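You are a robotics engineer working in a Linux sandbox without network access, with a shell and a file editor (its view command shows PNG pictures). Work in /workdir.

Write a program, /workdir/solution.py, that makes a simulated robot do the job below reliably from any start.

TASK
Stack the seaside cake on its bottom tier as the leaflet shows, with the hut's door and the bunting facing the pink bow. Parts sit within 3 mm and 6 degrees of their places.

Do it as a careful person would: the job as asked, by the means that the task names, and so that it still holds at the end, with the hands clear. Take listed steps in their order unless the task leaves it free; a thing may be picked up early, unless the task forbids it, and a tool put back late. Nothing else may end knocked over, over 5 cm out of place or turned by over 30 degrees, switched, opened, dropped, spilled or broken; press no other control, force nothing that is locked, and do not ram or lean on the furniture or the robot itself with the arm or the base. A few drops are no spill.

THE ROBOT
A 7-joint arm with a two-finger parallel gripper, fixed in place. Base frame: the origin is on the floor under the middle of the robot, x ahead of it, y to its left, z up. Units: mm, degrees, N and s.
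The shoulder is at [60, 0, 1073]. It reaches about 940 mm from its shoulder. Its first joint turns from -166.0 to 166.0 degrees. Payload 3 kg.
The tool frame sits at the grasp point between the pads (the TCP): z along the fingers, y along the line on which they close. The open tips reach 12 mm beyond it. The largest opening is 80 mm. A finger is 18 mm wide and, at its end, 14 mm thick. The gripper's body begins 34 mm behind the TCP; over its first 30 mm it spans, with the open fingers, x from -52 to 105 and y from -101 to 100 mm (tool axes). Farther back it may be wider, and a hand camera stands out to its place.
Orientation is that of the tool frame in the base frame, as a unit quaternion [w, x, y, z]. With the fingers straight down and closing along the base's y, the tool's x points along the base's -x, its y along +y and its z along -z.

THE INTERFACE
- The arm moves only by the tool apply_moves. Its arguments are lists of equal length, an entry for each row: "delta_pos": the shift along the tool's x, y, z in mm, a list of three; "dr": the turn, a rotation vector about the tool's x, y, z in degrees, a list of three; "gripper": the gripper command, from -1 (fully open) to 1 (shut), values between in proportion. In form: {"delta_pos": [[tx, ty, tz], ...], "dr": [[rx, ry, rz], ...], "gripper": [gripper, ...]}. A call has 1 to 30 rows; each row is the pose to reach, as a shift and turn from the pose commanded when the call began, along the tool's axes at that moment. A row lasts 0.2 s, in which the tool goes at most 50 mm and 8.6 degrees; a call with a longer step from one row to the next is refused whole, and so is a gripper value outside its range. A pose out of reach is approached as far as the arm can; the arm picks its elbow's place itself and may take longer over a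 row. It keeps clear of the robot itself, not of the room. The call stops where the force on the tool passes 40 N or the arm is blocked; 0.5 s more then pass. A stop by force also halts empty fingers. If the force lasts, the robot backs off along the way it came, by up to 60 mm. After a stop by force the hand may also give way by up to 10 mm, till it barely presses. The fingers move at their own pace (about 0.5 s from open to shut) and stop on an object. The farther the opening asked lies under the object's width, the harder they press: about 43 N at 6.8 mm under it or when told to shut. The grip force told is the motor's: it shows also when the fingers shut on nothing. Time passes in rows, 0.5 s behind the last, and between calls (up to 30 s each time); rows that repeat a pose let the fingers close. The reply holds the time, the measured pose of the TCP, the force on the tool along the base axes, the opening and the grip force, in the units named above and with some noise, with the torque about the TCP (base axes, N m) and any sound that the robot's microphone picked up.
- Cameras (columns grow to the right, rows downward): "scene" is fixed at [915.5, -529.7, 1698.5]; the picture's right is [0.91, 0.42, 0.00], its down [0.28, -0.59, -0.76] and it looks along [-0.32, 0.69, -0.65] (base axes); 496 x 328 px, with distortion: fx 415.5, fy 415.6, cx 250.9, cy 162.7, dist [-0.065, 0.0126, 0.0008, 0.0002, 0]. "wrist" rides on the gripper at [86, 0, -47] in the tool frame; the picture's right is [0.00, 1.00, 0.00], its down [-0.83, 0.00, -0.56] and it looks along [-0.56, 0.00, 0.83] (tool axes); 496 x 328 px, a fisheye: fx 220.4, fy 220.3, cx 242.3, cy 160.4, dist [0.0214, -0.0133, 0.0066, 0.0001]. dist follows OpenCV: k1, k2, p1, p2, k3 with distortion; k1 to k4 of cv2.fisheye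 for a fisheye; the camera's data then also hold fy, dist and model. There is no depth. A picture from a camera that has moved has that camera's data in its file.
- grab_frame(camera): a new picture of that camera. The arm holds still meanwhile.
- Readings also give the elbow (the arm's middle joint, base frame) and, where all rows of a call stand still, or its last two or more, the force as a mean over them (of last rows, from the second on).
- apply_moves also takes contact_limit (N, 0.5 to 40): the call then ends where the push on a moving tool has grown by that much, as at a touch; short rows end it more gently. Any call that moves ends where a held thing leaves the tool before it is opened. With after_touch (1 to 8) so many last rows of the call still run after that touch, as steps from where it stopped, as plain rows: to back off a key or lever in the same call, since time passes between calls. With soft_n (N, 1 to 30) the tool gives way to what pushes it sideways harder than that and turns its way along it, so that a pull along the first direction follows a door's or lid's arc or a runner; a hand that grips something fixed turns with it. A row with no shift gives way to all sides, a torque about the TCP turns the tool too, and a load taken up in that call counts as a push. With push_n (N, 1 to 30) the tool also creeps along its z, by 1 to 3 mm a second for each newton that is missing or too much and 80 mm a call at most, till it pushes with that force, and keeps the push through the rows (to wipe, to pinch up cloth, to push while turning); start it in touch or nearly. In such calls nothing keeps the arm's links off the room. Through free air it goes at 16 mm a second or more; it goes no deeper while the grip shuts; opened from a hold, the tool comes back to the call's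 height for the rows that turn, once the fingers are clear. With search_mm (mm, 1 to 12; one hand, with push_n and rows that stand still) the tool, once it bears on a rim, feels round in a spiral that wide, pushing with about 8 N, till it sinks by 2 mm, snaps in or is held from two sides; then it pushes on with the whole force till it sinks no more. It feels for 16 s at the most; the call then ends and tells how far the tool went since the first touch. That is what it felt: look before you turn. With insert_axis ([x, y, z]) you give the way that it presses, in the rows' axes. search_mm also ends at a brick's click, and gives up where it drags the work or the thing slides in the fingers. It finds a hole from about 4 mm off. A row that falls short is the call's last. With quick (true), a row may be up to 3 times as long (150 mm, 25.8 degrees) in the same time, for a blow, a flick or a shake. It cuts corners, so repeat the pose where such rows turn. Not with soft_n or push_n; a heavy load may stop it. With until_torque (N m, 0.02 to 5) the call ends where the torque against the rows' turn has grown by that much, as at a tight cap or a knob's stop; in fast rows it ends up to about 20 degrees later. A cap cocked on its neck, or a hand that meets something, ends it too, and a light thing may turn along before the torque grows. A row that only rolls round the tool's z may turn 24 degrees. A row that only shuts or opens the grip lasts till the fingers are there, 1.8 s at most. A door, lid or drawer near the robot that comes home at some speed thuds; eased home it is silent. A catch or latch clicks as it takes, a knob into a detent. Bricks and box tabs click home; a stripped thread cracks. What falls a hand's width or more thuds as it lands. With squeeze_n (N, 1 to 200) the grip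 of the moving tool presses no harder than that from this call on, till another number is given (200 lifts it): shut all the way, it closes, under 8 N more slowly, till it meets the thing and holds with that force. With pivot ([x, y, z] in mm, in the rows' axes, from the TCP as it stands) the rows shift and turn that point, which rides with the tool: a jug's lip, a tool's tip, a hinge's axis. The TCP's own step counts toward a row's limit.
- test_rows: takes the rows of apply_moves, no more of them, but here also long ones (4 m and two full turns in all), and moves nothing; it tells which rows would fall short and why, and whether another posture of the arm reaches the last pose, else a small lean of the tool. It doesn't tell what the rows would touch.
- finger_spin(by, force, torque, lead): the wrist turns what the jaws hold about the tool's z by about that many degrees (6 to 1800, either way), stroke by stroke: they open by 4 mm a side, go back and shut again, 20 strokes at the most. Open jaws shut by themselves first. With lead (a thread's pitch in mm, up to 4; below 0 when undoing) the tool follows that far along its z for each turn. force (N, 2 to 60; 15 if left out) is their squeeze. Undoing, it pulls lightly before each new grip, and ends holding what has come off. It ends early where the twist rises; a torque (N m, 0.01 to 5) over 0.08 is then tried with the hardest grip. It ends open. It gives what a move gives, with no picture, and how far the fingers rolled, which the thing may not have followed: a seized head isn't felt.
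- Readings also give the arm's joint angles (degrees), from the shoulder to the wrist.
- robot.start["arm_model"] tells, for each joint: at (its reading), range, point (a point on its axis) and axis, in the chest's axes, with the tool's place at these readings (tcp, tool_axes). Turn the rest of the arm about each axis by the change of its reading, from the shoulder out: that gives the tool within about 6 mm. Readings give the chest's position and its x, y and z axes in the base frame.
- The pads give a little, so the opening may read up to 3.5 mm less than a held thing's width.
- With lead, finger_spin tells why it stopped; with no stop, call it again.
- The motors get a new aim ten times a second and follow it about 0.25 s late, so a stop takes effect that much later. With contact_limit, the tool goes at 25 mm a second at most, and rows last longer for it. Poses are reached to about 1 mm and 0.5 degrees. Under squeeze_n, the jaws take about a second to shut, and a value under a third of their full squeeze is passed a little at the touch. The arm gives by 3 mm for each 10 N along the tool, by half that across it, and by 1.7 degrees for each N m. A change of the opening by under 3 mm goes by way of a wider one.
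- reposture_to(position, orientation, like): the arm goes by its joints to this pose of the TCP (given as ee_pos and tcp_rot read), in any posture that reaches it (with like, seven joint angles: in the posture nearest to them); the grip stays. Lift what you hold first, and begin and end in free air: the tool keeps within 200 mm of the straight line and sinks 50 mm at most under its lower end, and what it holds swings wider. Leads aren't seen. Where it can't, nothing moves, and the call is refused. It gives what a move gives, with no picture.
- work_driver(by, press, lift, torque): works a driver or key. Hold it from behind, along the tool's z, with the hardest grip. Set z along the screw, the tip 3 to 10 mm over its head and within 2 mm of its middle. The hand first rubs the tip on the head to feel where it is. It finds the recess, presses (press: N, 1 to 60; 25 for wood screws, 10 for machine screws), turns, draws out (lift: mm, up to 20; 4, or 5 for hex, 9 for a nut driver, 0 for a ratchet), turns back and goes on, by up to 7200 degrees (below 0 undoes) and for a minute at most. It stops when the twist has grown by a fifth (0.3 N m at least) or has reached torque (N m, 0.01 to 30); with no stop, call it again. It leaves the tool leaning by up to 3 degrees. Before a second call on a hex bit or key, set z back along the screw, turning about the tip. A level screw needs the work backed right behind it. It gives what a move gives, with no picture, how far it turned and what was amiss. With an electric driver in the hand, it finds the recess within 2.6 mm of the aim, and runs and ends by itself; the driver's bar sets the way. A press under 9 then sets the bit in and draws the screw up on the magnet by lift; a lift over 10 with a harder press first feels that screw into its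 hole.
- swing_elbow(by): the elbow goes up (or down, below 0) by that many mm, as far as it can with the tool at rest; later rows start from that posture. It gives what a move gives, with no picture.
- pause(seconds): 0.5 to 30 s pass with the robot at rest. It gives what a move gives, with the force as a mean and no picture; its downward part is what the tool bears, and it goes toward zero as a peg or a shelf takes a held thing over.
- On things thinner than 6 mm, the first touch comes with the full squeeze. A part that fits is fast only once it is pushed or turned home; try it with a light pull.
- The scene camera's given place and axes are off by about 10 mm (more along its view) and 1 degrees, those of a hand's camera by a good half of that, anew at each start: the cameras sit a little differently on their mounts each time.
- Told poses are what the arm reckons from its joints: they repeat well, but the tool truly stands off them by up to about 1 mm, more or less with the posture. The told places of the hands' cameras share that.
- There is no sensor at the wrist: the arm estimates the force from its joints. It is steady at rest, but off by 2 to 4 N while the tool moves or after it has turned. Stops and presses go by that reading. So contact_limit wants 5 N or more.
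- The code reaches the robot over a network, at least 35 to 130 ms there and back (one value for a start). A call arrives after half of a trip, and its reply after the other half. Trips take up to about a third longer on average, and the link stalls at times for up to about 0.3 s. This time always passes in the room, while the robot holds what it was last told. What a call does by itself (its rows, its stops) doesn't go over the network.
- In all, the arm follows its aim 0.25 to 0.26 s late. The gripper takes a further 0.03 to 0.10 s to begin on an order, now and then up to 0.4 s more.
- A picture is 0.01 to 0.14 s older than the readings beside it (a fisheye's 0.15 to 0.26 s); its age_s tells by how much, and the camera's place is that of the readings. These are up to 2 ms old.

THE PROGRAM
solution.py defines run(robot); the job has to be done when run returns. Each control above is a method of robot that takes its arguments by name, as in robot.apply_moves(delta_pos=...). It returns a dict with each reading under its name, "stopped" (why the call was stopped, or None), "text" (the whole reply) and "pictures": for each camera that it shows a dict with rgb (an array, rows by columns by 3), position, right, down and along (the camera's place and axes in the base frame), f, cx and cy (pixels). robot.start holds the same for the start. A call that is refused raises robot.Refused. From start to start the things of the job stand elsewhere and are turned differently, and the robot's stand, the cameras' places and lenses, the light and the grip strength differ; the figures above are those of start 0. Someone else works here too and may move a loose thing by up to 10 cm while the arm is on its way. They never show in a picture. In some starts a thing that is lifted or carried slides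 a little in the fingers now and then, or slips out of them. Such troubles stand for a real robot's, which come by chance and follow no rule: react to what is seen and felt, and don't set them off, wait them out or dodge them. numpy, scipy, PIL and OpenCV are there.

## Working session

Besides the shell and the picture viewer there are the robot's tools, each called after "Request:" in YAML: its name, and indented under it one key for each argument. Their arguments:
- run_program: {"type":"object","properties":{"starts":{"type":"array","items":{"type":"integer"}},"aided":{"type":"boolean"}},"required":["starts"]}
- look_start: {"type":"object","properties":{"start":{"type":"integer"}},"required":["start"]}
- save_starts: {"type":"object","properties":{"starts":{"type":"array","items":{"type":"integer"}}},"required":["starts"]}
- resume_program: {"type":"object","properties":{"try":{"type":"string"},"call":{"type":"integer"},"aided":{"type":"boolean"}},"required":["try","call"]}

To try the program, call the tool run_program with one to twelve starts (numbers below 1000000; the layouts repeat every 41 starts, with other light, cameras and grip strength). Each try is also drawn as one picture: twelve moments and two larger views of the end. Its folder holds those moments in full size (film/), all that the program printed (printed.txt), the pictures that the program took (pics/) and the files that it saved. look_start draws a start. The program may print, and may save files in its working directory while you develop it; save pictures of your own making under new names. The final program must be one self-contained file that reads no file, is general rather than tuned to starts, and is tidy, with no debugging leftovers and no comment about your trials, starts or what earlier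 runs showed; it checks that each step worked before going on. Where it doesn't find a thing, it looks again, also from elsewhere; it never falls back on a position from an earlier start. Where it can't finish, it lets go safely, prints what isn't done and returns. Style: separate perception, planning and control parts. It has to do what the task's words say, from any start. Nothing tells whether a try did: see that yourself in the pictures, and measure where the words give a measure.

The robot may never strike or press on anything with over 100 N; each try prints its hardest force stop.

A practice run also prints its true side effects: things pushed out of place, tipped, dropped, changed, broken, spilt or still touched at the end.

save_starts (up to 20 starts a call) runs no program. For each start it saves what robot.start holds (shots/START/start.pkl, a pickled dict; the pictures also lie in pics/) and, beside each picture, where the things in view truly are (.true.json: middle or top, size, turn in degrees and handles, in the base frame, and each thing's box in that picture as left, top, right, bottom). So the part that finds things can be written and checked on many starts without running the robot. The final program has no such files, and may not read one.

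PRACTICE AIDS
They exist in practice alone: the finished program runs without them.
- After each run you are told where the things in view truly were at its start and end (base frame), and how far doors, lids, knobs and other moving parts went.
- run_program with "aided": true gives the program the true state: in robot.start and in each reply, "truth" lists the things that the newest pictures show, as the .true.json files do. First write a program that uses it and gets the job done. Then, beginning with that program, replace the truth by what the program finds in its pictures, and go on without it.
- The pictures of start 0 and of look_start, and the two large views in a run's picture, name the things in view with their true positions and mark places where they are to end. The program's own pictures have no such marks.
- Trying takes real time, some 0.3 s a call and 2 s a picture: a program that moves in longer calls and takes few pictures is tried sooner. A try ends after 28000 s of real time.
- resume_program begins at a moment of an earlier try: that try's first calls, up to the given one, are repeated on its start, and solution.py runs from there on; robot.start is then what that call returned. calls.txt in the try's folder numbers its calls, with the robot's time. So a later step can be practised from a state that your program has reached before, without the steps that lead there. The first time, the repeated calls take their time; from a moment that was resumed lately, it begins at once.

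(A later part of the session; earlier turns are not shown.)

```bash
cd /workdir; cat src/d_view.py src/e_search.py src/g_arm.py
```

```text
# ----------------------------------------------------------------------------
# Perception: pictures, and shapes fitted to them
# ----------------------------------------------------------------------------

class Optics:
    """What has been learnt about the hand camera: its true seat and its colour cast."""

    def __init__(self):
        self.correction = np.eye(4)
        self.cast = np.zeros(2)


class View:
    """A hand camera's picture, with the tool's pose and opening when it was taken."""

    def __init__(self, picture, tool, opening, optics):
        self.tool, self.opening, self.optics = tool, opening, optics
        self.told = shift(*picture["position"])
        axes = np.stack([picture["right"], picture["down"], picture["along"]], axis=1)
        self.told[:3, :3] = Rotation.from_matrix(axes).as_matrix()
        self.focal = np.array([picture["f"], picture["fy"]])
        self.middle = np.array([picture["cx"], picture["cy"]])
        self.dist = np.array(picture["dist"], float)
        rgb = picture["rgb"].astype(np.float32)
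        red, green, blue = cv2.split(rgb)
        self.tones = cv2.merge([(red + green + blue) / 3, 0.7 * (red - green), 0.7 * (blue - green)])
        logs = np.log(cv2.GaussianBlur(rgb, (0, 0), 0.8) + 6)
        self.chroma = logs[..., [0, 2]] - logs[..., [1]]
        self.usable = self._usable()
        self._colours, self._colours_cast = None, None

    @property
    def pose(self):
        return self.told @ self.optics.correction

    @property
    def eye(self):
        return self.pose[:3, 3]

    def _usable(self):
        """Pixels inside the lens's image circle."""
        rows, columns = np.indices(self.tones.shape[:2])
        inside = np.hypot(columns - self.middle[0], rows - self.middle[1]) < 0.95 * self.tones.shape[1] / 2
        return cv2.erode(inside.astype(np.float32), np.ones((5, 5)), borderValue=0)

    def project(self, points, camera=None):
        camera = self.pose if camera is None else camera
        local = (points - camera[:3, 3]) @ camera[:3, :3]
        off = np.hypot(local[..., 0], local[..., 1]) + 1e-9
        angle = np.minimum(np.arctan2(off, local[..., 2]), 1.5)
        bent = angle * np.polyval(np.r_[self.dist[::-1], 1], angle ** 2)
        return self.middle + self.focal * local[..., :2] * (bent / off)[..., None]

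    def rays(self, pixels):
        plane = (pixels - self.middle) / self.focal
        bent = np.linalg.norm(plane, axis=-1, keepdims=True) + 1e-9
        angle = bent
        for _ in range(4):
            angle = bent / np.polyval(np.r_[self.dist[::-1], 1], angle ** 2)
        return np.concatenate([plane / bent * np.sin(angle), np.cos(angle)], -1) @ self.pose[:3, :3].T

    def on_plane(self, pixels, height):
        """Where the pixels' rays meet a level plane; rays that hardly fall are left out."""
        rays = self.rays(pixels)
        rays = rays[rays[:, 2] < -0.25]
        return self.eye + rays * (height - self.eye[2]) / rays[:, 2:]

    @property
    def colours(self):
        """For each pixel, the chance of each of COLOURS."""
        if self._colours_cast is not self.optics.cast:
            centres, spreads = np.split(np.array(list(COLOURS.values()), np.float32), [2], axis=1)
            gaps = np.sum(((self.chroma - self.optics.cast)[..., None, :] - centres) ** 2, -1) / spreads.T ** 2
            chances = (1 + gaps / 6) ** -4 / spreads.T
            self._colours = (chances / chances.sum(-1, keepdims=True)).astype(np.float32)
            self._colours_cast = self.optics.cast
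        return self._colours

    def index(self, pixels):
        height, width = self.usable.shape
        whole = np.rint(pixels).astype(int)
        return np.clip(whole[..., 1], 0, height - 1), np.clip(whole[..., 0], 0, width - 1)

    def sees(self, points, screens):
        """Which points are in the picture and hidden neither by the fingers nor by the (shape, pose) screens."""
        seen = self.usable[self.index(self.project(points))] > 0
        fingers = [(FINGER, self.tool @ turn(Z, side) @ shift(y=self.opening / 2)) for side in (0, 180)]
        for shape, pose in [*fingers, *screens]:
            back = inverse(pose)
            eye, local = carry(back, self.eye[None])[0], carry(back, points)
            rays = unit(local - eye)
            for solid in shape.solids:
                near = seen & (np.linalg.norm(np.cross(rays, solid.centre - eye), axis=1) < solid.radius)
                if near.any():
                    seen[near] = ~solid.blocks(eye, local[near] - 0.5 * rays[near])
        return seen


class Outline:
    """The edges that a shape should show in a view, and the picture's edges across each of them."""

    def __init__(self, shape, pose, view, screens, reach, drawn_only=False):
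        self.view = view
        rays = unit(shape.edge_points - carry(inverse(pose), view.eye[None]))
        first, second = np.sum(rays * shape.first, axis=1), np.sum(rays * shape.second, axis=1)
        shown = (first * second < 0) | (shape.sharp & (np.minimum(first, second) < -0.1))
        shown = np.flatnonzero(shown & shape.drawn if drawn_only else shown)
        shown = shown[view.sees(carry(pose, shape.edge_points[shown]), [(shape, pose), *screens])]
        tangents = np.where(shape.sharp[:, None], shape.tangents, unit(np.cross(shape.first + shape.second, rays)))
        self.points = shape.edge_points[shown]
        self.pixels = view.project(carry(pose, self.points))
        along = view.project(carry(pose, self.points + 0.1 * tangents[shown])) - self.pixels
        self.weights = shape.edge_weights[shown] * np.minimum(np.linalg.norm(along, axis=1) * 10 * shape.step / 3, 1)
        self.normals = unit(along) @ np.array([[0, 1], [-1, 0]])
        facing = shape.first * np.abs(second)[:, None] + shape.second * np.abs(first)[:, None]
        outside = view.project(carry(pose, self.points + 0.1 * facing[shown])) - self.pixels
        self.outwards = np.sign(np.sum(outside * self.normals, axis=1)) * (first * second < 0)[shown]
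        if len(shown):
            self._find_edges(unit(along), reach)

    def _find_edges(self, along, reach):
        steps = np.arange(-reach - 2, reach + 2.1, 0.5)
        line = self.pixels[:, None] + steps[:, None] * self.normals[:, None]
        profile = sum(cv2.remap(self.view.tones, (line + side * along[:, None]).astype(np.float32), None,
                                cv2.INTER_LINEAR, borderMode=cv2.BORDER_REPLICATE) for side in (-1, 0, 1)) / 3
        slope = (profile[:, 3:-1] - profile[:, 1:-3] + profile[:, 4:] - profile[:, :-4]) / 3
        size = np.linalg.norm(slope, axis=2)
        before, here, after = size[:, :-2], size[:, 1:-1], size[:, 2:]
        peak = (here > before) & (here >= after)
        self.offsets = steps[3:-3] + 0.25 * (before - after) / np.minimum(before - 2 * here + after, -1e-6) * peak
        floor = 2.5 + 0.025 * profile[:, 3:-3, 0]
        self.strengths = peak * here ** 3 / (here ** 3 + floor ** 3)

    def misses(self, pose):
        """How far across its edge each point has moved at another pose, in pixels."""
        return np.sum((self.view.project(carry(pose, self.points)) - self.pixels) * self.normals, axis=1)

    def match(self, misses, blur):
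        """How well each point sits on an edge, and where that edge is."""
        votes = self.strengths * np.exp(-0.5 * ((self.offsets - misses[:, None]) / blur) ** 2)
        total = votes.sum(1)
        return total, (votes * self.offsets).sum(1) / (total + 1e-9)


def outlines(shape, pose, views, screens, reach, drawn_only=False):
    found = [Outline(shape, pose, view, screens, reach, drawn_only) for view in views]
    return [outline for outline in found if len(outline.points)]


def edge_support(shape, pose, views, screens=(), drawn_only=False):
    """The share of the shape's visible edges that the pictures show in the right place."""
    found = outlines(shape, pose, views, screens, 2, drawn_only)
    hits = sum(line.weights @ np.minimum(line.match(np.zeros(len(line.points)), 0.8)[0], 1) for line in found)
    return hits / (sum(line.weights.sum() for line in found) + 3)


def fit(shape, pose, views, freedom, screens=(), frame=None, blurs=(4, 2.5, 1.5, 1, 0.7), expected=None):
    """Moves a shape until its edges lie on those of the pictures.

    freedom: how far it may plausibly be from the expected pose, along and about the axes of the frame
    (by default the base's axes at the shape's middle). blurs: the search's width in pixels, stage by stage.
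    """
    expected = pose if expected is None else expected
    frame = shift(*carry(expected, shape.centre[None])[0]) if frame is None else frame
    local = inverse(frame) @ expected
    state = np.r_[difference(frame, pose @ inverse(local)), 0]
    stiffness = np.diag(1 / np.square([*freedom, 0.3]))  # the last unknown: how much the blur swells the outline
    for blur in blurs:
        found = outlines(shape, frame @ nudge(state[:6]) @ local, views, screens, int(2.5 * blur + 1.5))
        for _ in range(3):
            probes = [frame @ nudge(state[:6] + 0.01 * step) @ local for step in np.vstack([np.zeros(6), np.eye(6)])]
            normal, gradient = stiffness.copy(), -stiffness @ state
            for line in found:
                misses, *moved = [line.misses(probe) for probe in probes]
                slopes = np.vstack([(np.array(moved) - misses) / 0.01, line.outwards])
                misses = misses + state[6] * line.outwards
                total, targets = line.match(misses, blur)
                weights = line.weights * total / (total + 0.25) / max(1.0, blur / 2) ** 2
                normal += (slopes * weights) @ slopes.T
                gradient += (slopes * weights) @ (targets - misses)
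            state = state + np.linalg.solve(normal, gradient)
    return frame @ nudge(state[:6]) @ local


def tier_from_holes(view):
    """The bottom tier's pose, but for quarter turns, from its four holes round a fifth; None if it isn't shown."""
    grey = view.tones[..., 0]
    dark = (grey < 0.68 * cv2.morphologyEx(grey, cv2.MORPH_CLOSE, np.ones((35, 35)))) & (view.usable > 0)
    _, _, stats, middles = cv2.connectedComponentsWithStats(dark.astype(np.uint8))
    width, height, area = stats[:, 2:].T
    spots = view.on_plane(middles[(area >= 4) & (area < 900) & (area > 0.45 * width * height)], view.eye[2] - 1)
    spots = (spots - view.eye) @ (1, 1j, 0)
    spread, found = np.hypot(*PILLAR_HOLES[0]), []
    for centre, corner in itertools.permutations(spots, 2):
        arm = corner - centre
        if 100 < spread / abs(arm) < 650 and 0 <= np.angle(arm) < 1.7:
            gaps = np.abs(centre + arm * 1j ** np.arange(4)[:, None] - spots)
            if gaps.min(1).max() < 0.15 * abs(arm):
                corners = spots[gaps.argmin(1)]
                centre, arm = corners.mean(), np.mean(corners / 1j ** np.arange(4))
                top = view.eye + np.array([centre.real, centre.imag, -1]) * spread / abs(arm)
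                pose = shift(*top - TIER_TOP * Z) @ turn(Z, np.angle(arm, deg=True) - 45)
                pose = fit(TIER.shape, pose, [view], (5, 5, 10, 2, 2, 3), blurs=(2.5, 1.5, 1, 0.7))
                found.append((edge_support(TIER.shape, pose, [view]), pose))
    support, pose = max(found, key=lambda pair: pair[0], default=(0, None))
    return pose if support > 0.45 else None


def calibrate(views, sightings):
    """Finds the camera's true seat from sightings of the tier; returns the tier's pose and the scatter in pixels."""
    holes = np.array([(x, y, TIER_TOP) for x, y in [(0, 0), *PILLAR_HOLES]])
    first = shift(*sightings[0][:3, 3]) @ turn(Z, heading(sightings[0][:3, 0]))
    pixels = [view.project(carry(nearest_turn(pose, first, 90), holes)) for view, pose in zip(views, sightings)]

    def tier_at(state):
        return first @ shift(*state[6:9]) @ turn(Z, state[9])

    def misses(state):
        points = carry(tier_at(state), holes)
        rows = [view.project(points, view.told @ nudge(state[:6])) - seen for view, seen in zip(views, pixels)]
        return np.r_[np.ravel(rows), 0.3 * state[:6] / (6, 6, 10, 0.6, 0.6, 0.6)]

    result = least_squares(misses, np.zeros(10), loss="soft_l1", f_scale=0.5)
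    views[0].optics.correction = nudge(result.x[:6])
    return tier_at(result.x), result.fun[:-6].std()


# ----------------------------------------------------------------------------
# Control: the arm and its gripper
# ----------------------------------------------------------------------------

class Setback(Exception):
    """A step did not work; it may be tried again after a new look."""


class Arm:
    """Sends absolute poses as rows, and keeps track of the pose that the robot was last told."""
    ROWS, WIDEST, SQUEEZE = 30, 80.0, 20.0

    def __init__(self, robot):
        self.robot, self.reading = robot, robot.start
        self.aim, self.asked_opening = self.pose, self.WIDEST

    @property
    def pose(self):
        w, *vector = self.reading["tcp_rot"]
        pose = shift(*self.reading["ee_pos"])
        pose[:3, :3] = Rotation.from_quat([*vector, w]).as_matrix()
        return pose

    @property
    def joints(self):
        return np.array(self.reading["joint angles"], float)

    @property
    def opening(self):
        return self.reading["gripper_width"]

    def follow(self, poses, **options):
        """Runs through the poses, a row each; tells whether it got to the end."""
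        for first in range(0, len(poses), self.ROWS):
            chunk = poses[first:first + self.ROWS]
            rows = np.array([difference(self.aim, pose) for pose in chunk])
            self.reading = self.robot.apply_moves(
                delta_pos=rows[:, :3].tolist(), dr=rows[:, 3:].tolist(),
                gripper=[1 - 2 * self.asked_opening / self.WIDEST] * len(rows), **options)
            cut_short = self.reading["stopped"] or any("out of reach" in key for key in self.reading)
            self.aim = self.pose if cut_short or "push_n" in options else chunk[-1]
            if cut_short:
                return False
        return True

    def slide(self, target, step=20.0, settle=0, **options):
        """Moves in a straight line, by so many mm a row, and rests there for some rows."""
        way = difference(self.aim, target)
        count = int(max(np.linalg.norm(way[:3]) / step, np.linalg.norm(way[3:]) / min(8, step))) + 1
        return self.follow([self.aim @ nudge(way * k / count) for k in range(1, count + 1)] + [target] * settle, **options)

    def take_posture(self, target, joints):
        x, y, z, w = Rotation.from_matrix(target[:3, :3]).as_quat()
        self.reading = self.robot.reposture_to(position=target[:3, 3].tolist(), orientation=[w, x, y, z],
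                                               like=joints.tolist())
        self.aim = self.pose if self.reading["stopped"] else target
        return not self.reading["stopped"]

    def set_jaws(self, opening):
        self.asked_opening = min(opening, self.WIDEST)
        self.follow([self.aim] * (2 if opening else 5), squeeze_n=self.SQUEEZE)

    def picture(self):
        return self.robot.grab_frame(camera="wrist")["pictures"]["wrist"]
```

```bash
cd /workdir; cat src/f_plan.py tmp/lib.py tmp/x_base.py tmp/x7.py tmp/x8.py
```

```text
# ----------------------------------------------------------------------------
# Planning: postures, clearance, routes and grasps
# ----------------------------------------------------------------------------

class Kinematics:
    """The arm's joints as the robot describes them; works on stacks of postures."""

    def __init__(self, start):
        model = start["arm_model"]
        chest = shift(*start["chest position"])
        chest[:3, :3] = np.array(start["chest axes"]).T
        self.zero = np.array(model["at"])
        self.low, self.high = np.array(model["range"]).T + [[10], [-10]]
        self.low[3:6], self.high[4] = (42, -110, 12), 110  # no stretched elbow, no straight or flipped wrist
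        self.points = carry(chest, np.array(model["point"]))
        self.axes = unit(np.array(model["axis"]) @ chest[:3, :3].T)
        tool = shift(*model["tcp"])
        tool[:3, :3] = Rotation.from_matrix(np.array(model["tool_axes"]).T).as_matrix()
        self.tool = chest @ tool
        self.shoulder = self.points[0]

    def forward(self, joints):
        """Tool poses, and a point on each joint's axis and that axis."""
        count = len(joints)
        rot, pos = np.tile(np.eye(3), (count, 1, 1)), np.zeros((count, 3))
        points, axes = np.empty((count, 7, 3)), np.empty((count, 7, 3))
        angles = np.radians(joints - self.zero)[:, :, None, None]
        for i, (point, axis) in enumerate(zip(self.points, self.axes)):
            points[:, i], axes[:, i] = rot @ point + pos, rot @ axis
            cross = np.cross(np.eye(3), axis)
            rot = rot @ (np.eye(3) + np.sin(angles[:, i]) * cross + (1 - np.cos(angles[:, i])) * cross @ cross)
            pos = points[:, i] - rot @ point
        links = np.tile(np.eye(4), (count, 1, 1))
        links[:, :3, :3], links[:, :3, 3] = rot, pos
        return links @ self.tool, points, axes

    def _first_guess(self, poses):
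        joints = np.tile([0.0, 15, 0, 95, 0, 70, 0], (len(poses), 1))
        joints[:, 0] = heading((poses[:, :3, 3] - 200 * poses[:, :3, 2] - self.shoulder).T)
        across = np.einsum("nij,ni->jn", self.forward(joints)[0][:, :3, :3], poses[:, :3, 0])
        joints[:, 6] = heading(across)
        return joints

    def solve(self, poses, seeds=None):
        """Postures with the elbow up (or near the seeds), and how many degrees each has to spare."""
        joints = self._first_guess(poses) if seeds is None else np.array(seeds, float)
        free, busy = [0, 1, 3, 4, 5, 6], np.arange(len(poses))
        for _ in range(30):
            tools, points, axes = self.forward(joints[busy])
            turns = Rotation.from_matrix(poses[busy, :3, :3] @ np.swapaxes(tools[:, :3, :3], 1, 2)).as_rotvec()
            misses = np.c_[(poses[busy, :3, 3] - tools[:, :3, 3]) / 300, turns]
            slopes = np.concatenate([np.cross(axes, tools[:, None, :3, 3] - points) / 300, axes], -1)[:, free]
            steps = np.linalg.solve(slopes @ np.swapaxes(slopes, 1, 2) + 1e-3 * np.eye(6), slopes @ misses[..., None])
            steps = np.degrees(steps[..., 0])
            joints[np.ix_(busy, free)] += steps / np.maximum(1, np.abs(steps).max(1, keepdims=True) / 20)
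            joints[:, 3] = np.maximum(joints[:, 3], self.low[3] - 8)
            busy = busy[np.abs(misses).max(1) > 1e-4]
            if not len(busy):
                break
        if seeds is None:
            middle = (self.low[6] + self.high[6]) / 2
            joints[:, 6] = middle + wrap(joints[:, 6] - middle)
        spare = np.minimum(joints - self.low, self.high - joints).min(1)
        spare[busy] = -90
        return joints, spare


def lattice(xs, ys, zs, step):
    """Points on the faces of a box."""
    ticks = [np.linspace(low, high, int(np.ceil((high - low) / step)) + 1) for low, high in (xs, ys, zs)]
    points = box(*ticks)
    return points[((points == points.min(0)) | (points == points.max(0))).any(1)]


HAND_POINTS = np.vstack([lattice((-52, 45), (-101, 101), (-100, -34), 12), lattice((45, 110), (-30, 30), (-80, -34), 12)]
                        + [circle(55, (0, 0, z), 24) for z in range(-290, -100, 15)])
FINGER_POINTS = np.vstack([lattice((-9, 9), (0, 14), (-8, 12), 5), lattice((-10, 10), (14, 28), (-21, -14), 7),
                           lattice((-12, 12), (14, 42), (-34, -27), 7)])
ARM_RADIUS = 70.0


def finger_points(opening):
    one = FINGER_POINTS + Y * opening / 2
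    return np.vstack([one, one * (1, -1, 1)])


class Relief:
    """How high the table and the things on it reach, over a grid round the robot."""
    CELL, CELLS = 2.0, 1200

    def __init__(self, table, things):
        self.heights = np.full((self.CELLS, self.CELLS), table, np.float32)
        self._grown = {}
        for thing in things:
            for solid in thing.kind.shape.solids:
                self._add(solid, thing.pose)

    def _cells(self, points):
        return np.clip(np.rint(points[..., :2] / self.CELL).astype(int) + self.CELLS // 2, 0, self.CELLS - 1)

    def _add(self, solid, pose):
        cells = self._cells(carry(pose, solid.corners))
        window = tuple(slice(max(low - 1, 0), min(high + 2, self.CELLS)) for low, high in zip(cells.min(0), cells.max(0)))
        places = (np.moveaxis(np.mgrid[window], 0, -1) - self.CELLS // 2) * self.CELL
        planes = solid.planes @ inverse(pose)
        rise = np.where(np.abs(planes[:, 2]) < 1e-4, 1e-4, planes[:, 2])
        levels = -(places @ planes[:, :2].T + planes[:, 3] - 1.0) / rise
        top, bottom = levels[..., rise > 0].min(-1), levels[..., rise < 0].max(-1)
        self.heights[window] = np.maximum(self.heights[window], np.where(top > bottom, top - 1.0, 0))

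    def gaps(self, points, around=0.0):
        """How far the points are above all that stands within a distance of them."""
        if around not in self._grown:
            size = 2 * round(around / self.CELL) + 1
            shape = cv2.MORPH_ELLIPSE if around < 30 else cv2.MORPH_RECT
            self._grown[around] = cv2.dilate(self.heights, cv2.getStructuringElement(shape, (size, size)))
        cells = self._cells(points)
        return points[..., 2] - self._grown[around][cells[..., 0], cells[..., 1]]


class Planner:
    def __init__(self, start):
        self.kinematics = Kinematics(start)

    def clear(self, joints, relief, opening, margin, load=None):
        """Which postures keep the hand, its load and the forearm a margin away from everything."""
        tools, points, _ = self.kinematics.forward(joints)
        forearm = np.linspace(points[:, 3], points[:, 4], 8, axis=1)
        free = relief.gaps(forearm, ARM_RADIUS).min(1) > ARM_RADIUS + margin
        checks = [(finger_points(opening), margin / 2 if margin < 20 else margin), (HAND_POINTS, margin)]
        for body, room in checks + ([] if load is None else [(load, margin)]):
            free[free] = relief.gaps(carry(tools[free], body), max(room, 4)).min(1, initial=np.inf) > room
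        return free

    def rate(self, poses, relief, opening, moves=()):
        """A cost for working at each pose (infinite where it can't be done), and the postures.

        moves: pairs of a motion in the base frame and one in the tool's that must be possible from there too.
        """
        joints, spare = self.kinematics.solve(poses)
        costs = np.zeros(len(poses))
        for before, after in [(np.eye(4), np.eye(4)), *moves]:
            live = np.flatnonzero(spare > 0)
            if len(live):
                moved, left = self.kinematics.solve(before @ poses[live] @ after, joints[live])
                spare[live] = np.where(self.clear(moved, relief, opening, 4), np.minimum(spare[live], left), -90)
        live = np.flatnonzero(spare > 0)
        for margin in (8, 14):
            costs[live] += 1.5 * ~self.clear(joints[live], relief, opening, margin)
        return np.where(spare > 0, costs + np.maximum(0, 20 - spare) / 8, np.inf), joints

    def route(self, start, goal, relief, opening, load=None):
        """Postures from start to goal that rise as far as is needed to pass over things; None if there is no way."""
        ends = [self._exits(joints, relief, opening, load) for joints in (start, goal)]
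        pairs = sorted(itertools.product(*ends), key=lambda pair: pair[0][0] + pair[1][0])
        for (_, first), (_, second) in pairs:
            middle = self._between(first, second)
            if self.clear(middle, relief, opening, 20, load).all():
                return np.vstack([self._between(start, first), middle[1:], self._between(second, goal)[1:]])
        return None

    def _exits(self, joints, relief, opening, load):
        """Postures in free air above a posture, each with its distance."""
        tool = self.kinematics.forward(joints[None])[0][0]
        inwards = unit((self.kinematics.shoulder - tool[:3, 3]) * (1, 1, 0))
        offsets = [rise * (Z + pull * inwards) for rise in (0, 25, 50, 80, 120, 170, 230, 300) for pull in (0, 0.3, 0.8)]
        offsets = np.unique(offsets, axis=0)
        raised, spare = self.kinematics.solve(np.array([shift(*offset) @ tool for offset in offsets]),
                                              np.tile(joints, (len(offsets), 1)))
        usable = (spare > min(0, spare[np.argmin(offsets[:, 2])]) - 4) & self.clear(raised, relief, opening, 20, load)
        return [(np.linalg.norm(offset), posture) for offset, posture in zip(offsets[usable], raised[usable])
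                if not offset[:2].any() or self.clear(self._between(joints, posture)[1:], relief, opening, 8, load).all()]

    def _between(self, start, goal):
        """Postures along a straight way of the joints, some 20 mm or 4 degrees of the tool apart."""
        tools = self.kinematics.forward(np.linspace(start, goal, 9))[0]
        steps = np.array([difference(a, b) for a, b in zip(tools, tools[1:])])
        longest = max(np.linalg.norm(steps[:, :3], axis=1).max() / 22, np.linalg.norm(steps[:, 3:], axis=1).max() / 4)
        return np.linspace(start, goal, int(np.ceil(8 * longest - 0.01)) + 1)
import pickle,sys,time,glob,json
for f in sorted(glob.glob('/workdir/src/[a-h]_*.py')): exec(compile(open(f).read(),f,'exec'))
def Pose(r):
    q=r['tcp_rot']; T=shift(*r['ee_pos']); T[:3,:3]=Rotation.from_quat([*q[1:],q[0]]).as_matrix(); return T
def at(x,y,z,yaw): return shift(x,y,z)@turn(Z,yaw)
def show(T): return 'p %s yaw %.2f tilt %.2f'%(T[:3,3].round(2),heading(T[:3,0]),angle_between(T[:3,2],Z))
np.set_printoptions(suppress=True,linewidth=200)
def logviews(run,O,f='log.pkl'):
    out=[]
    for tag,p,T,w in pickle.load(open(f'/workdir/runs/{run}/{f}','rb')):
        v=View(p,T,w,O); v.rgb=p['rgb']; v.tag=tag; out.append(v)
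    return out
def overlay(v,items,size=400,pad=12,screens=(),box_=None,draw=True):
    ls=[Outline(s,p,v,screens,2) for s,p in items]; px=np.vstack([l.pixels for l in ls if len(l.points)] or [np.array([[0,0],[496,328.]])])
    lo,hi=px.min(0)-pad,px.max(0)+pad
    if box_ is not None: lo,hi=np.array(box_[:2]),np.array(box_[2:])
    c=(lo+hi)/2; k=size/(hi-lo).max()
    M=np.array([[-k,0,size/2+k*c[0]],[0,-k,size/2+k*c[1]]])
    im=cv2.warpAffine(v.rgb[:,:,::-1],M,(size,size),flags=cv2.INTER_CUBIC)
    for l in ls:
        if not len(l.points) or not draw: continue
        t=l.match(np.zeros(len(l.points)),0.8)[0]
        for q,g in zip(l.pixels@M[:,:2].T+M[:,2],t): cv2.circle(im,(int(q[0]*16),int(q[1]*16)),14,(255,0,0) if g>0.4 else (0,0,255),-1,cv2.LINE_AA,4)
    return im
def sheet(ims,cols,f='/workdir/tmp/s.png'):
    ims=list(ims)
    while len(ims)%cols: ims.append(ims[0]*0)
    cv2.imwrite(f,np.vstack([np.hstack(ims[i:i+cols]) for i in range(0,len(ims),cols)]))
_d=open('/workdir/tmp/dev.py').read(); exec(_d[_d.index('import inspect'):]); exec(open('/workdir/tmp/models.py').read())
def O24():
    O=Optics(); O.correction=nudge([6.77,2.42,12.6,.17,.35,-.42]); return O

import pickle,time
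np.set_printoptions(suppress=True,linewidth=200)
def at(x,y,z,yaw): return shift(x,y,z)@turn(Z,yaw)
def show(T): return 'p %s yaw %.2f tilt %.2f'%(T[:3,3].round(2),heading(T[:3,0]),angle_between(T[:3,2],Z))
KNOWN={'stopped','text','t','ee_pos','tcp_rot','contact_force','ft_torque','gripper_width','gripper_force','joint angles','elbow','chest position','chest axes','pictures','truth','mean force',"joints allow a turn about the tool's z of",'arm_model'}
class E:
    def __init__(s,robot,things):
        s.a=Arm(robot); s.P=Planner(pickle.load(open('/workdir/shots/24/start.pkl','rb')) if 'arm_model' not in robot.start else robot.start); s.O=Optics(); s.O.correction=nudge([6.77,2.42,12.6,.17,.35,-.42]); s.things=things; s.held=None; s.H=None; s.log=[]
    def rep(s,tag):
        l=s.a.reading; print(' ',tag,'t',l['t'],l['ee_pos'],'err',difference(s.a.aim,s.a.pose).round(1),'F',l['contact_force'],'w',l['gripper_width'],'j',np.round(l['joint angles']).astype(int), l['stopped'] or '', {k:v for k,v in l.items() if k not in KNOWN} or '')
    def relief(s,without=None): return Relief(740,[t for t in s.things if t is not without and t is not s.held])
    def travel(s,T):
        K=s.P.kinematics; q,sp=K.solve(T[None]); assert sp[0]>-5,(q,sp)
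        q0=K.solve(s.a.aim[None],s.a.joints[None])[0][0]
        load=None if s.held is None else carry(s.H,s.held.kind.shape.skin)
        way=s.P.route(q0,q[0],s.relief(),s.a.opening,load); poses=K.forward(way)[0]
        ok=s.a.follow(list(poses[2:-1:2])+[T]); s.rep('rows %d'%len(way))
        s.a.take_posture(T,q[0]); s.rep('posture %s'%q[0].round())
    def snap(s,tag):
        p=s.a.picture(); s.log.append((tag,p,s.a.pose,s.a.opening)); pickle.dump(s.log,open('log.pkl','wb'))
        return View(p,s.a.pose,s.a.opening,s.O)
    def plan(s,t,goals):
        R=s.relief(t); G=t.kind.grips; op=G[0].width+20
        c,_=s.P.rate(np.array([t.pose@g.pose for g in G]),R,op,[(np.eye(4),shift(z=-70)),(shift(z=60),np.eye(4))]); c=c+[g.cost for g in G]
        best=(np.inf,)
        for i in np.argsort(c)[:12]:
            d,_=s.P.rate(np.array([g@G[i].pose for g in goals]),R,G[0].width+10,[(np.eye(4),shift(z=-50)),(shift(z=60),np.eye(4))])
            if c[i]+d.min()<best[0]: best=(c[i]+d.min(),G[i],goals[d.argmin()])
        print('plan',t.kind.name,best[0]); return best[1:]
    def pick(s,t,goals,fr=(3,3,.5,.01,.01,3)):
        a=s.a; g,goal=s.plan(t,goals); G=t.pose@g.pose
        s.travel(G@shift(z=-70)); a.set_jaws(g.width+20); v=s.snap('pre')
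        t.pose=fit(t.kind.shape,t.pose,[v],fr); print('found',show(t.pose),edge_support(t.kind.shape,t.pose,[v]))
        G=t.pose@g.pose; a.slide(G,12,1); s.rep('down'); a.set_jaws(0); s.rep('shut'); s.H=inverse(a.pose)@t.pose; s.held=t
        a.slide(shift(z=60)@a.aim,12); return goal
    def hover(s,goal,base,up=12,basefr=(1,1,.3,.01,.01,.5)):
        a=s.a; t=s.held; sh=t.kind.shape
        s.travel(shift(z=t.kind.peg+up+15)@goal@inverse(s.H)); a.slide(shift(z=-15)@a.aim,5,2); v=s.snap('hover'); s.rep('hover')
        oth=[(o.kind.shape,o.pose) for o in s.things if o is not t and o is not base]
        p=fit(sh,a.pose@s.H,[v],[2,1,1,1,2,2],frame=a.pose,screens=oth+[(base.kind.shape,base.pose)]); print('in hand',difference(a.pose,p@inverse(s.H)).round(2),edge_support(sh,p,[v])); s.H=inverse(a.pose)@p
        b=fit(base.kind.shape,base.pose,[v],basefr,screens=[(sh,p)]+oth); print('base',difference(base.pose,b).round(2),edge_support(base.kind.shape,b,[v],[(sh,p)]+oth))
        return b@inverse(base.pose)@goal
    def probe(s,goal,off,extra=4,lim=6):
        a=s.a; t=s.held; G=nudge([*off[:2],0,0,0,0])@goal@turn(Z,off[2])@inverse(s.H)
        a.slide(shift(z=t.kind.peg+12)@G,6); a.slide(shift(z=t.kind.peg+3)@G,3,1); e=(a.pose@s.H)[:3,3]-goal[:3,3]; top=a.aim
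        ok=a.slide(shift(z=-extra)@G,2,contact_limit=lim); s.rep('press'); d=(a.pose@s.H)[:3,3]-goal[:3,3]
        print('PROBE',off,'before',e.round(2),'after',d.round(2))
        if not ok: a.aim=shift(z=a.pose[2,3]-top[2,3])@top
    def out(s,h): s.a.slide(shift(z=h)@s.a.aim,6); s.rep('out')
    def release(s):
        a=s.a; t=s.held; s.snap('in'); t.pose=a.pose@s.H; a.set_jaws(a.opening+12); s.held=None; a.slide(a.aim@shift(z=-50),10,2); v=s.snap('after')
        oth=[(o.kind.shape,o.pose) for o in s.things if o is not t]
        t.pose=fit(t.kind.shape,t.pose,[v],[2,2,2,1,1,2],oth); print('placed',show(t.pose),edge_support(t.kind.shape,t.pose,[v],oth))
def world():
    tier=Thing(TIER,at(506.95,366.69,740.8,-128.43))
    T=dict(tier=tier,hut=Thing(HUT,at(346,223,740.2,-62)),ball=Thing(BALL,at(788,79,740,-177.5)),plate=Thing(PLATE,at(335,594,740,56)),top=Thing(TOP_TIER,at(732,259,740,4)),arch=Thing(ARCH,at(658,114,744,-45)),
      foam=Thing(FOAM,at(658,114,740,-45)@shift(y=-40)),rack=Thing(RACK,at(283,417,740,-45)),leaf=Thing(LEAFLET,at(582,655,740,-41)))
    for k,(x,y) in enumerate(((238.5,416),(284,371),(283.5,461.3),(329,416.5))): T['p%d'%k]=Thing(PILLAR,at(x,y,744.3,45))
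    return T
def search(e,goal,push=10,mm=4):
    a=e.a; t0=a.reading['t']; a.follow([a.aim]*2,push_n=push,search_mm=mm,insert_axis=list(-a.aim[2,:3])); e.rep('search'); print('  took',a.reading['t']-t0,'at',((a.pose@e.H)[:3,3]-goal[:3,3]).round(2))
MOUNT=np.eye(4); MOUNT[:3,:3]=Rotation.from_matrix(np.array([[0,1,0],[-.827,0,-.562],[-.562,0,.827]]).T).as_matrix(); MOUNT[:3,3]=86,0,-47.5
def lookpose(p,az,el,d):
    T=tool_pose([0,0,0],az,56-el); C=T@MOUNT; T[:3,3]=np.array(p)-C[:3,2]*d-C[:3,3]; return T
def look(e,p,opts,tag):
    for az,el,d in opts:
        T=lookpose(p,az,el,d); c,q=e.P.rate(T[None],e.relief(),80)
        print(tag,az,el,d,c)
        if np.isfinite(c[0]): e.travel(T); e.a.slide(T,settle=1); e.snap(tag)
def peck(e,goal,off,depth=6,lim=7):
    a=e.a; t=e.held; G=goal@nudge([off[0],off[1],0,0,0,off[2]])@inverse(e.H); want=shift(z=t.kind.peg+1.5)@G; bias=np.zeros(3)
    for i in range(4):
        a.slide(shift(*bias)@shift(z=5)@want,6); a.slide(shift(*bias)@want,2.5,1)
        err=(want@e.H)[:3,3]-(a.pose@e.H)[:3,3]
        if np.linalg.norm(err[:2])<.25: break
        bias[:2]+=err[:2]
    top=a.aim; b=difference(goal,a.pose@e.H)
    ok=a.slide(shift(z=-depth-1.5)@top,1.5,contact_limit=lim); d=difference(goal,a.pose@e.H)
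    print('PECK',off,'n',i+1,'before',b.round(2),'after',d[:3].round(2),'OK' if ok else 'stop',a.reading['contact_force'])
    if not ok: a.aim=shift(z=a.pose[2,3]-top[2,3])@top
    a.slide(shift(z=3)@top,4)
def run(robot):
    T=world(); e=E(robot,list(T.values())); tier=T['tier']; a=e.a; a.asked_opening=34; e.rep=lambda t:None
    T['hut'].pose=tier.pose@shift(z=64); T['ball'].pose=tier.pose@shift(69,0,62)
    for k,(x,y) in enumerate(PILLAR_HOLES): T['p%d'%k].pose=tier.pose@shift(x,y,42)
    T['plate'].pose=at(506.63,366.1,888.49,-38.18); top=T['top']; top.pose=at(507.63,366.25,901.68,51.65)
    T['arch'].pose=at(660.34,114.21,744.6,-44.6)@turn(X,2)
    g=e.pick(T['arch'],[top.pose@shift(z=62.2-20)@turn(Z,180)],(.3,.3,.1,.3,.1,.3)); g=e.hover(g,top,up=8)
    for off in [(0,0,0),(.6,0,0),(-.6,0,0),(0,.6,0),(0,-.6,0),(1.2,0,0),(-1.2,0,0),(0,1.2,0),(0,-1.2,0),(0,0,1.5),(0,0,-1.5),(1.8,0,0),(-1.8,0,0),(0,0,0)]:
        peck(e,g,off)
    g=e.hover(g,top,up=8); peck(e,g,(0,0,0),30,12); e.snap('x')
def run(robot):
    T=world(); e=E(robot,list(T.values())); a=e.a; e.rep=lambda t:None; rng=np.random.default_rng(0)
    base=tool_pose([507,366,1060],-128+180); e.travel(base)
    for name,f in (('x',lambda k:shift(x=.2*k)@base),('toolx',lambda k:base@shift(x=.2*k)),('z',lambda k:shift(z=.2*k)@base),('ry',lambda k:base@turn(Y,.1*k))):
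        print(name)
        for k in list(range(0,14)):
            a.follow([f(k)]); print(k,(a.pose[:3,3]-base[:3,3]).round(2),difference(base,a.pose).round(2),a.reading['joint angles'])
```

View /workdir/start0/pics/000_scene.png

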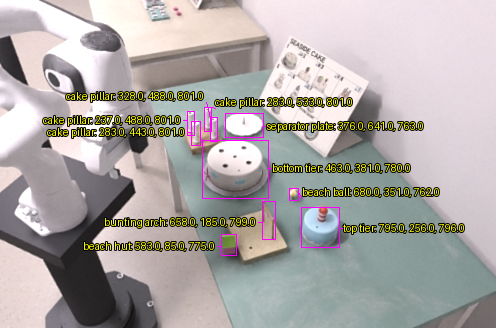

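View /workdir/tmp/m_scene_a.png

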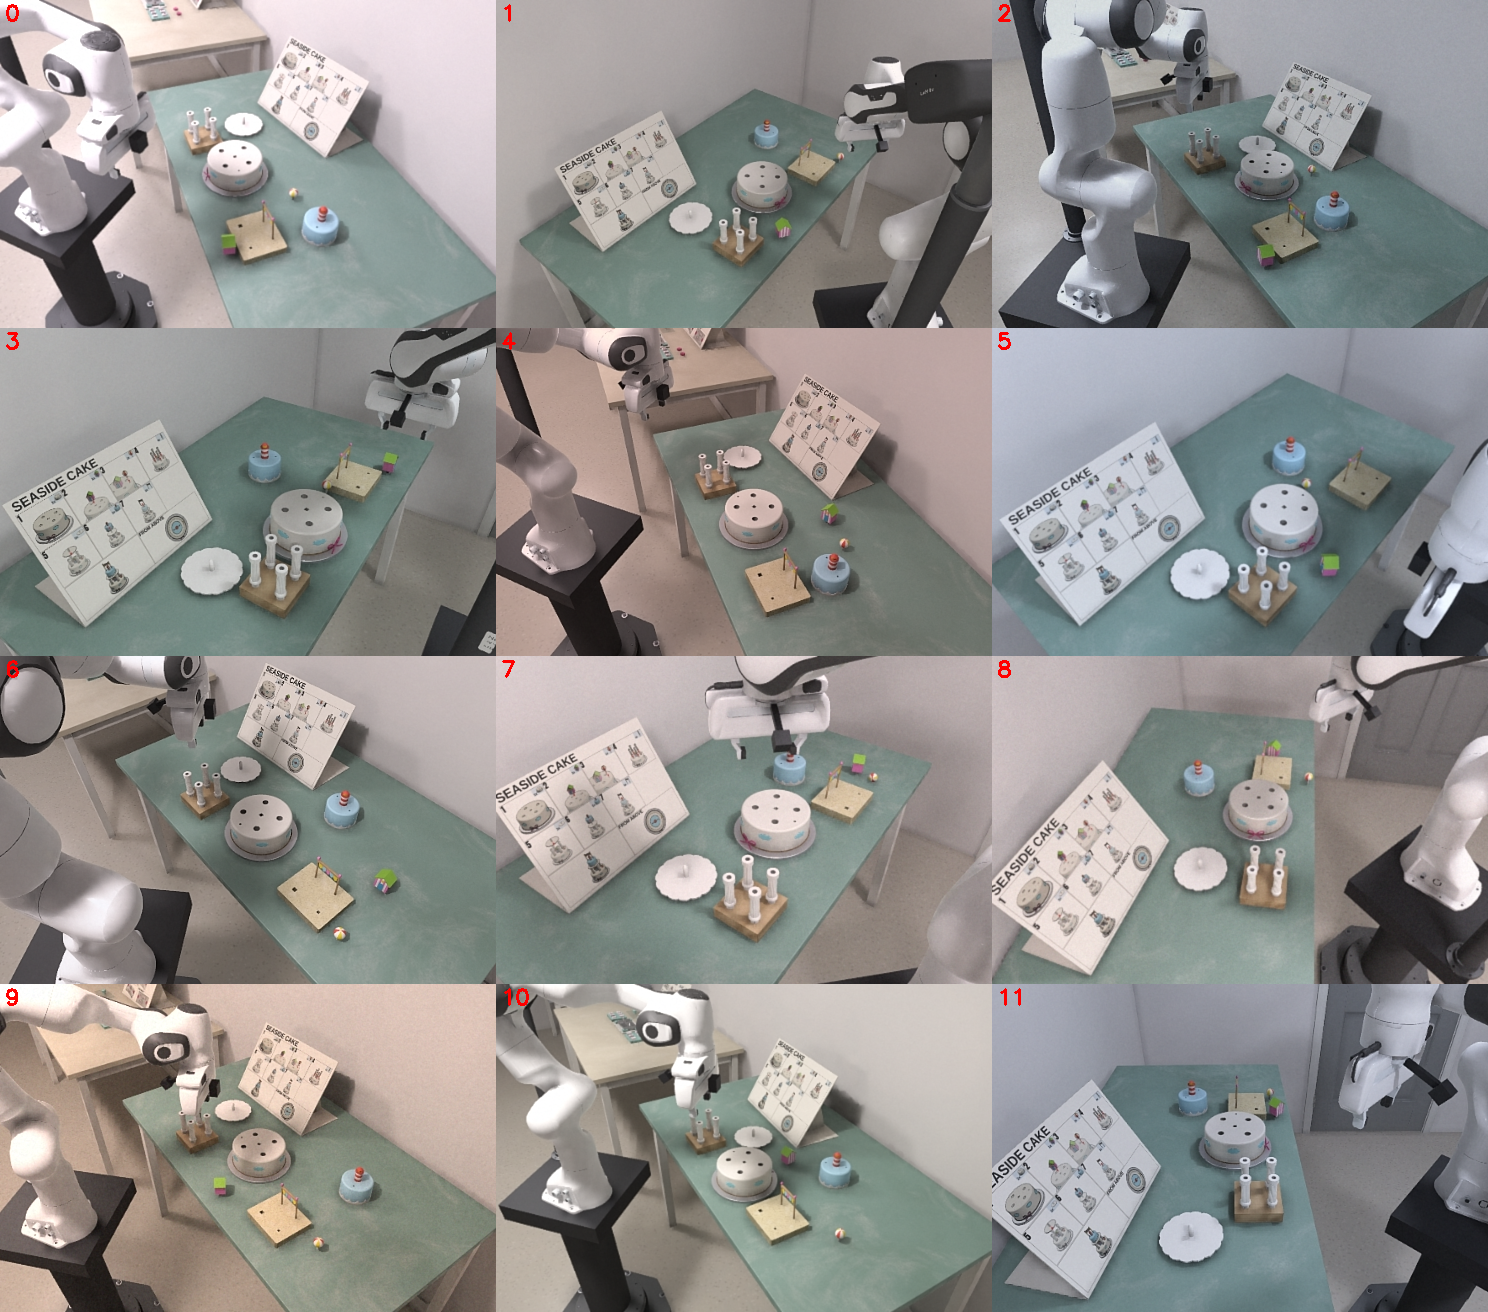

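View /workdir/tmp/m_wrist_a.png

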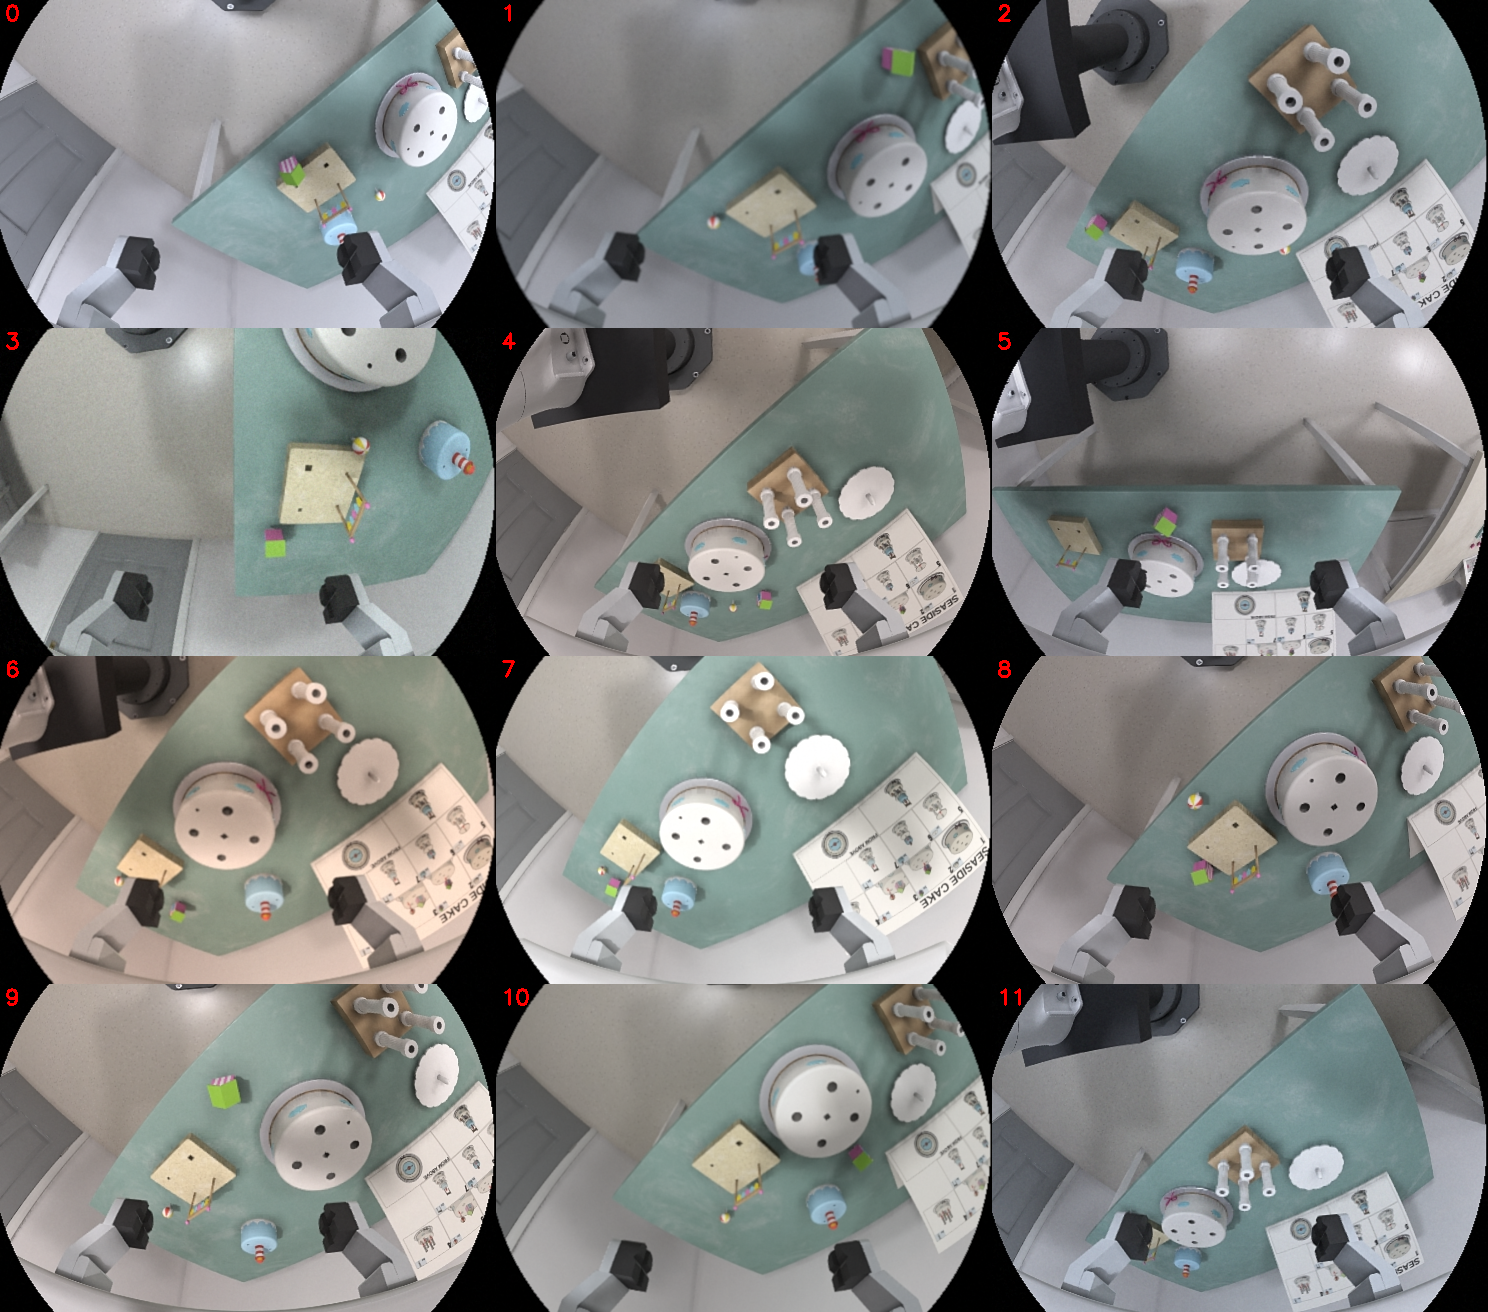

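```bash
cd /workdir; cat tmp/tab.py; python3 -c "
import json,glob
print(open(sorted(glob.glob('shots/0/pics/*scene.true.json'))[0]).read()[:1500])
"; cat tmp/t6.py; cat runs/015_start24/calls.txt | head -8
```

```text
import json,pickle,numpy as np
for s in range(40):
    T={}
    for c in ('scene','wrist'):
        for t in json.load(open(f'shots/{s}/pics/000_{c}.true.json'))['things']:
            T[(t['name'],tuple(t['centre']))]=t
    d=pickle.load(open(f'shots/{s}/start.pkl','rb'))
    o=[]
    pl=[t for t in T.values() if t['name']=='cake pillar']
    for n in ['bottom tier','separator plate','top tier','beach hut','beach ball','bunting arch']:
        for t in T.values():
            if t['name']==n: o.append('%s(%d,%d,y%d%s)'%(n.split()[-1][:3] if n[0]!='t' else 'top',t['centre'][0],t['centre'][1],t['yaw'],'' if t['tilt']==0 else ',t%d'%t['tilt']))
    print(s,'z',pl[0]['foot_top_z'][0]-4,'sh',d['chest position'][2],len(pl),np.mean([p['centre'][:2] for p in pl],0).round(),pl[0]['yaw'],*o)
print(set((t['name'],tuple(t['size'])) for s in range(40) for t in json.load(open(f'shots/{s}/pics/000_scene.true.json'))['things']))
for s in range(0,40,3):
    d=pickle.load(open(f'shots/{s}/start.pkl','rb'))
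    p=d['pictures']['wrist'];q=d['pictures']['scene']
    print(s,d['ee_pos'],d['tcp_rot'],p['position']-d['ee_pos'],p['along'],p['f'],p['cx'],p['cy'],p['dist'],p['rgb'].shape,'|',q['position'],q['f'],q['rgb'].shape)
{"time_s": 0.0, "things": [{"name": "bottom tier", "centre": [463.0, 381.0, 780.0], "size": [218.0, 218.0, 80.0], "yaw": -54.0, "tilt": 0, "foot_top_z": [740.0, 820.0], "box": [202, 140, 268, 198]}, {"name": "cake pillar", "centre": [237.0, 488.0, 801.0], "size": [26.0, 26.0, 115.0], "yaw": -45.0, "tilt": 0, "foot_top_z": [744.0, 859.0], "box": [187, 111, 194, 135]}, {"name": "cake pillar", "centre": [283.0, 443.0, 801.0], "size": [26.0, 26.0, 115.0], "yaw": -45.0, "tilt": 0, "foot_top_z": [744.0, 859.0], "box": [191, 121, 200, 145]}, {"name": "cake pillar", "centre": [283.0, 533.0, 801.0], "size": [26.0, 26.0, 115.0], "yaw": -45.0, "tilt": 0, "foot_top_z": [744.0, 859.0], "box": [204, 107, 211, 131]}, {"name": "cake pillar", "centre": [328.0, 488.0, 801.0], "size": [26.0, 26.0, 115.0], "yaw": -45.0, "tilt": 0, "foot_top_z": [744.0, 859.0], "box": [210, 117, 217, 141]}, {"name": "separator plate", "centre": [376.0, 641.0, 763.0], "size": [141.0, 141.0, 47.0], "yaw": -116.0, "tilt": 0, "foot_top_z": [740.0, 787.0], "box": [225, 113, 263, 137]}, {"name": "top tier", "centre": [795.0, 256.0, 796.0], "size": [98.0, 98.0, 112.0], "yaw": 84.0, "tilt": 0, "foot_top_z": [740.0, 852.0], "box": [301, 207, 339, 247]}, {"name": "beach hut", "centre": [583.0, 85.0, 775.0], "size": [45.0, 36.0, 70.0], "yaw": 121.0, "tilt": 0, "foot_top_z": [740.0, 810.0], "box": [221, 234, 236, 255]}, {"name": "beach ball", "centre": [680.0, 351.0, 762.0], "size": [28.0, 26.0, 45.0], "yaw": -107.0, "tilt":
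exec(open('/workdir/tmp/lib.py').read())
for n in range(40):
    s=pickle.load(open(f'shots/{n}/start.pkl','rb')); O=Optics(); v=View(s['pictures']['wrist'],Pose(s),80,O)
    tr=[t for t in json.load(open(glob.glob(f'shots/{n}/pics/*scene.true.json')[0]))['things'] if t['name']=='bottom tier'][0]
    t0=time.time(); p=tier_from_holes(v); px=v.project(np.array([*tr['centre'][:2],820.]))
    print(n,s['ee_pos'],px.round(),None if p is None else ((p[:3,3]-[*tr['centre'][:2],740]).round(),round(wrap(heading(p[:3,0])-tr['yaw'],90),1),round(edge_support(TIER.shape,p,[v]),2)),round(time.time()-t0,2))
1 2.2 s apply_moves
2 3.4 s reposture_to
3 4.1 s apply_moves
4 4.9 s apply_moves
5 5.7 s apply_moves
6 6.5 s apply_moves
7 7.3 s apply_moves
8 8.1 s apply_moves
```

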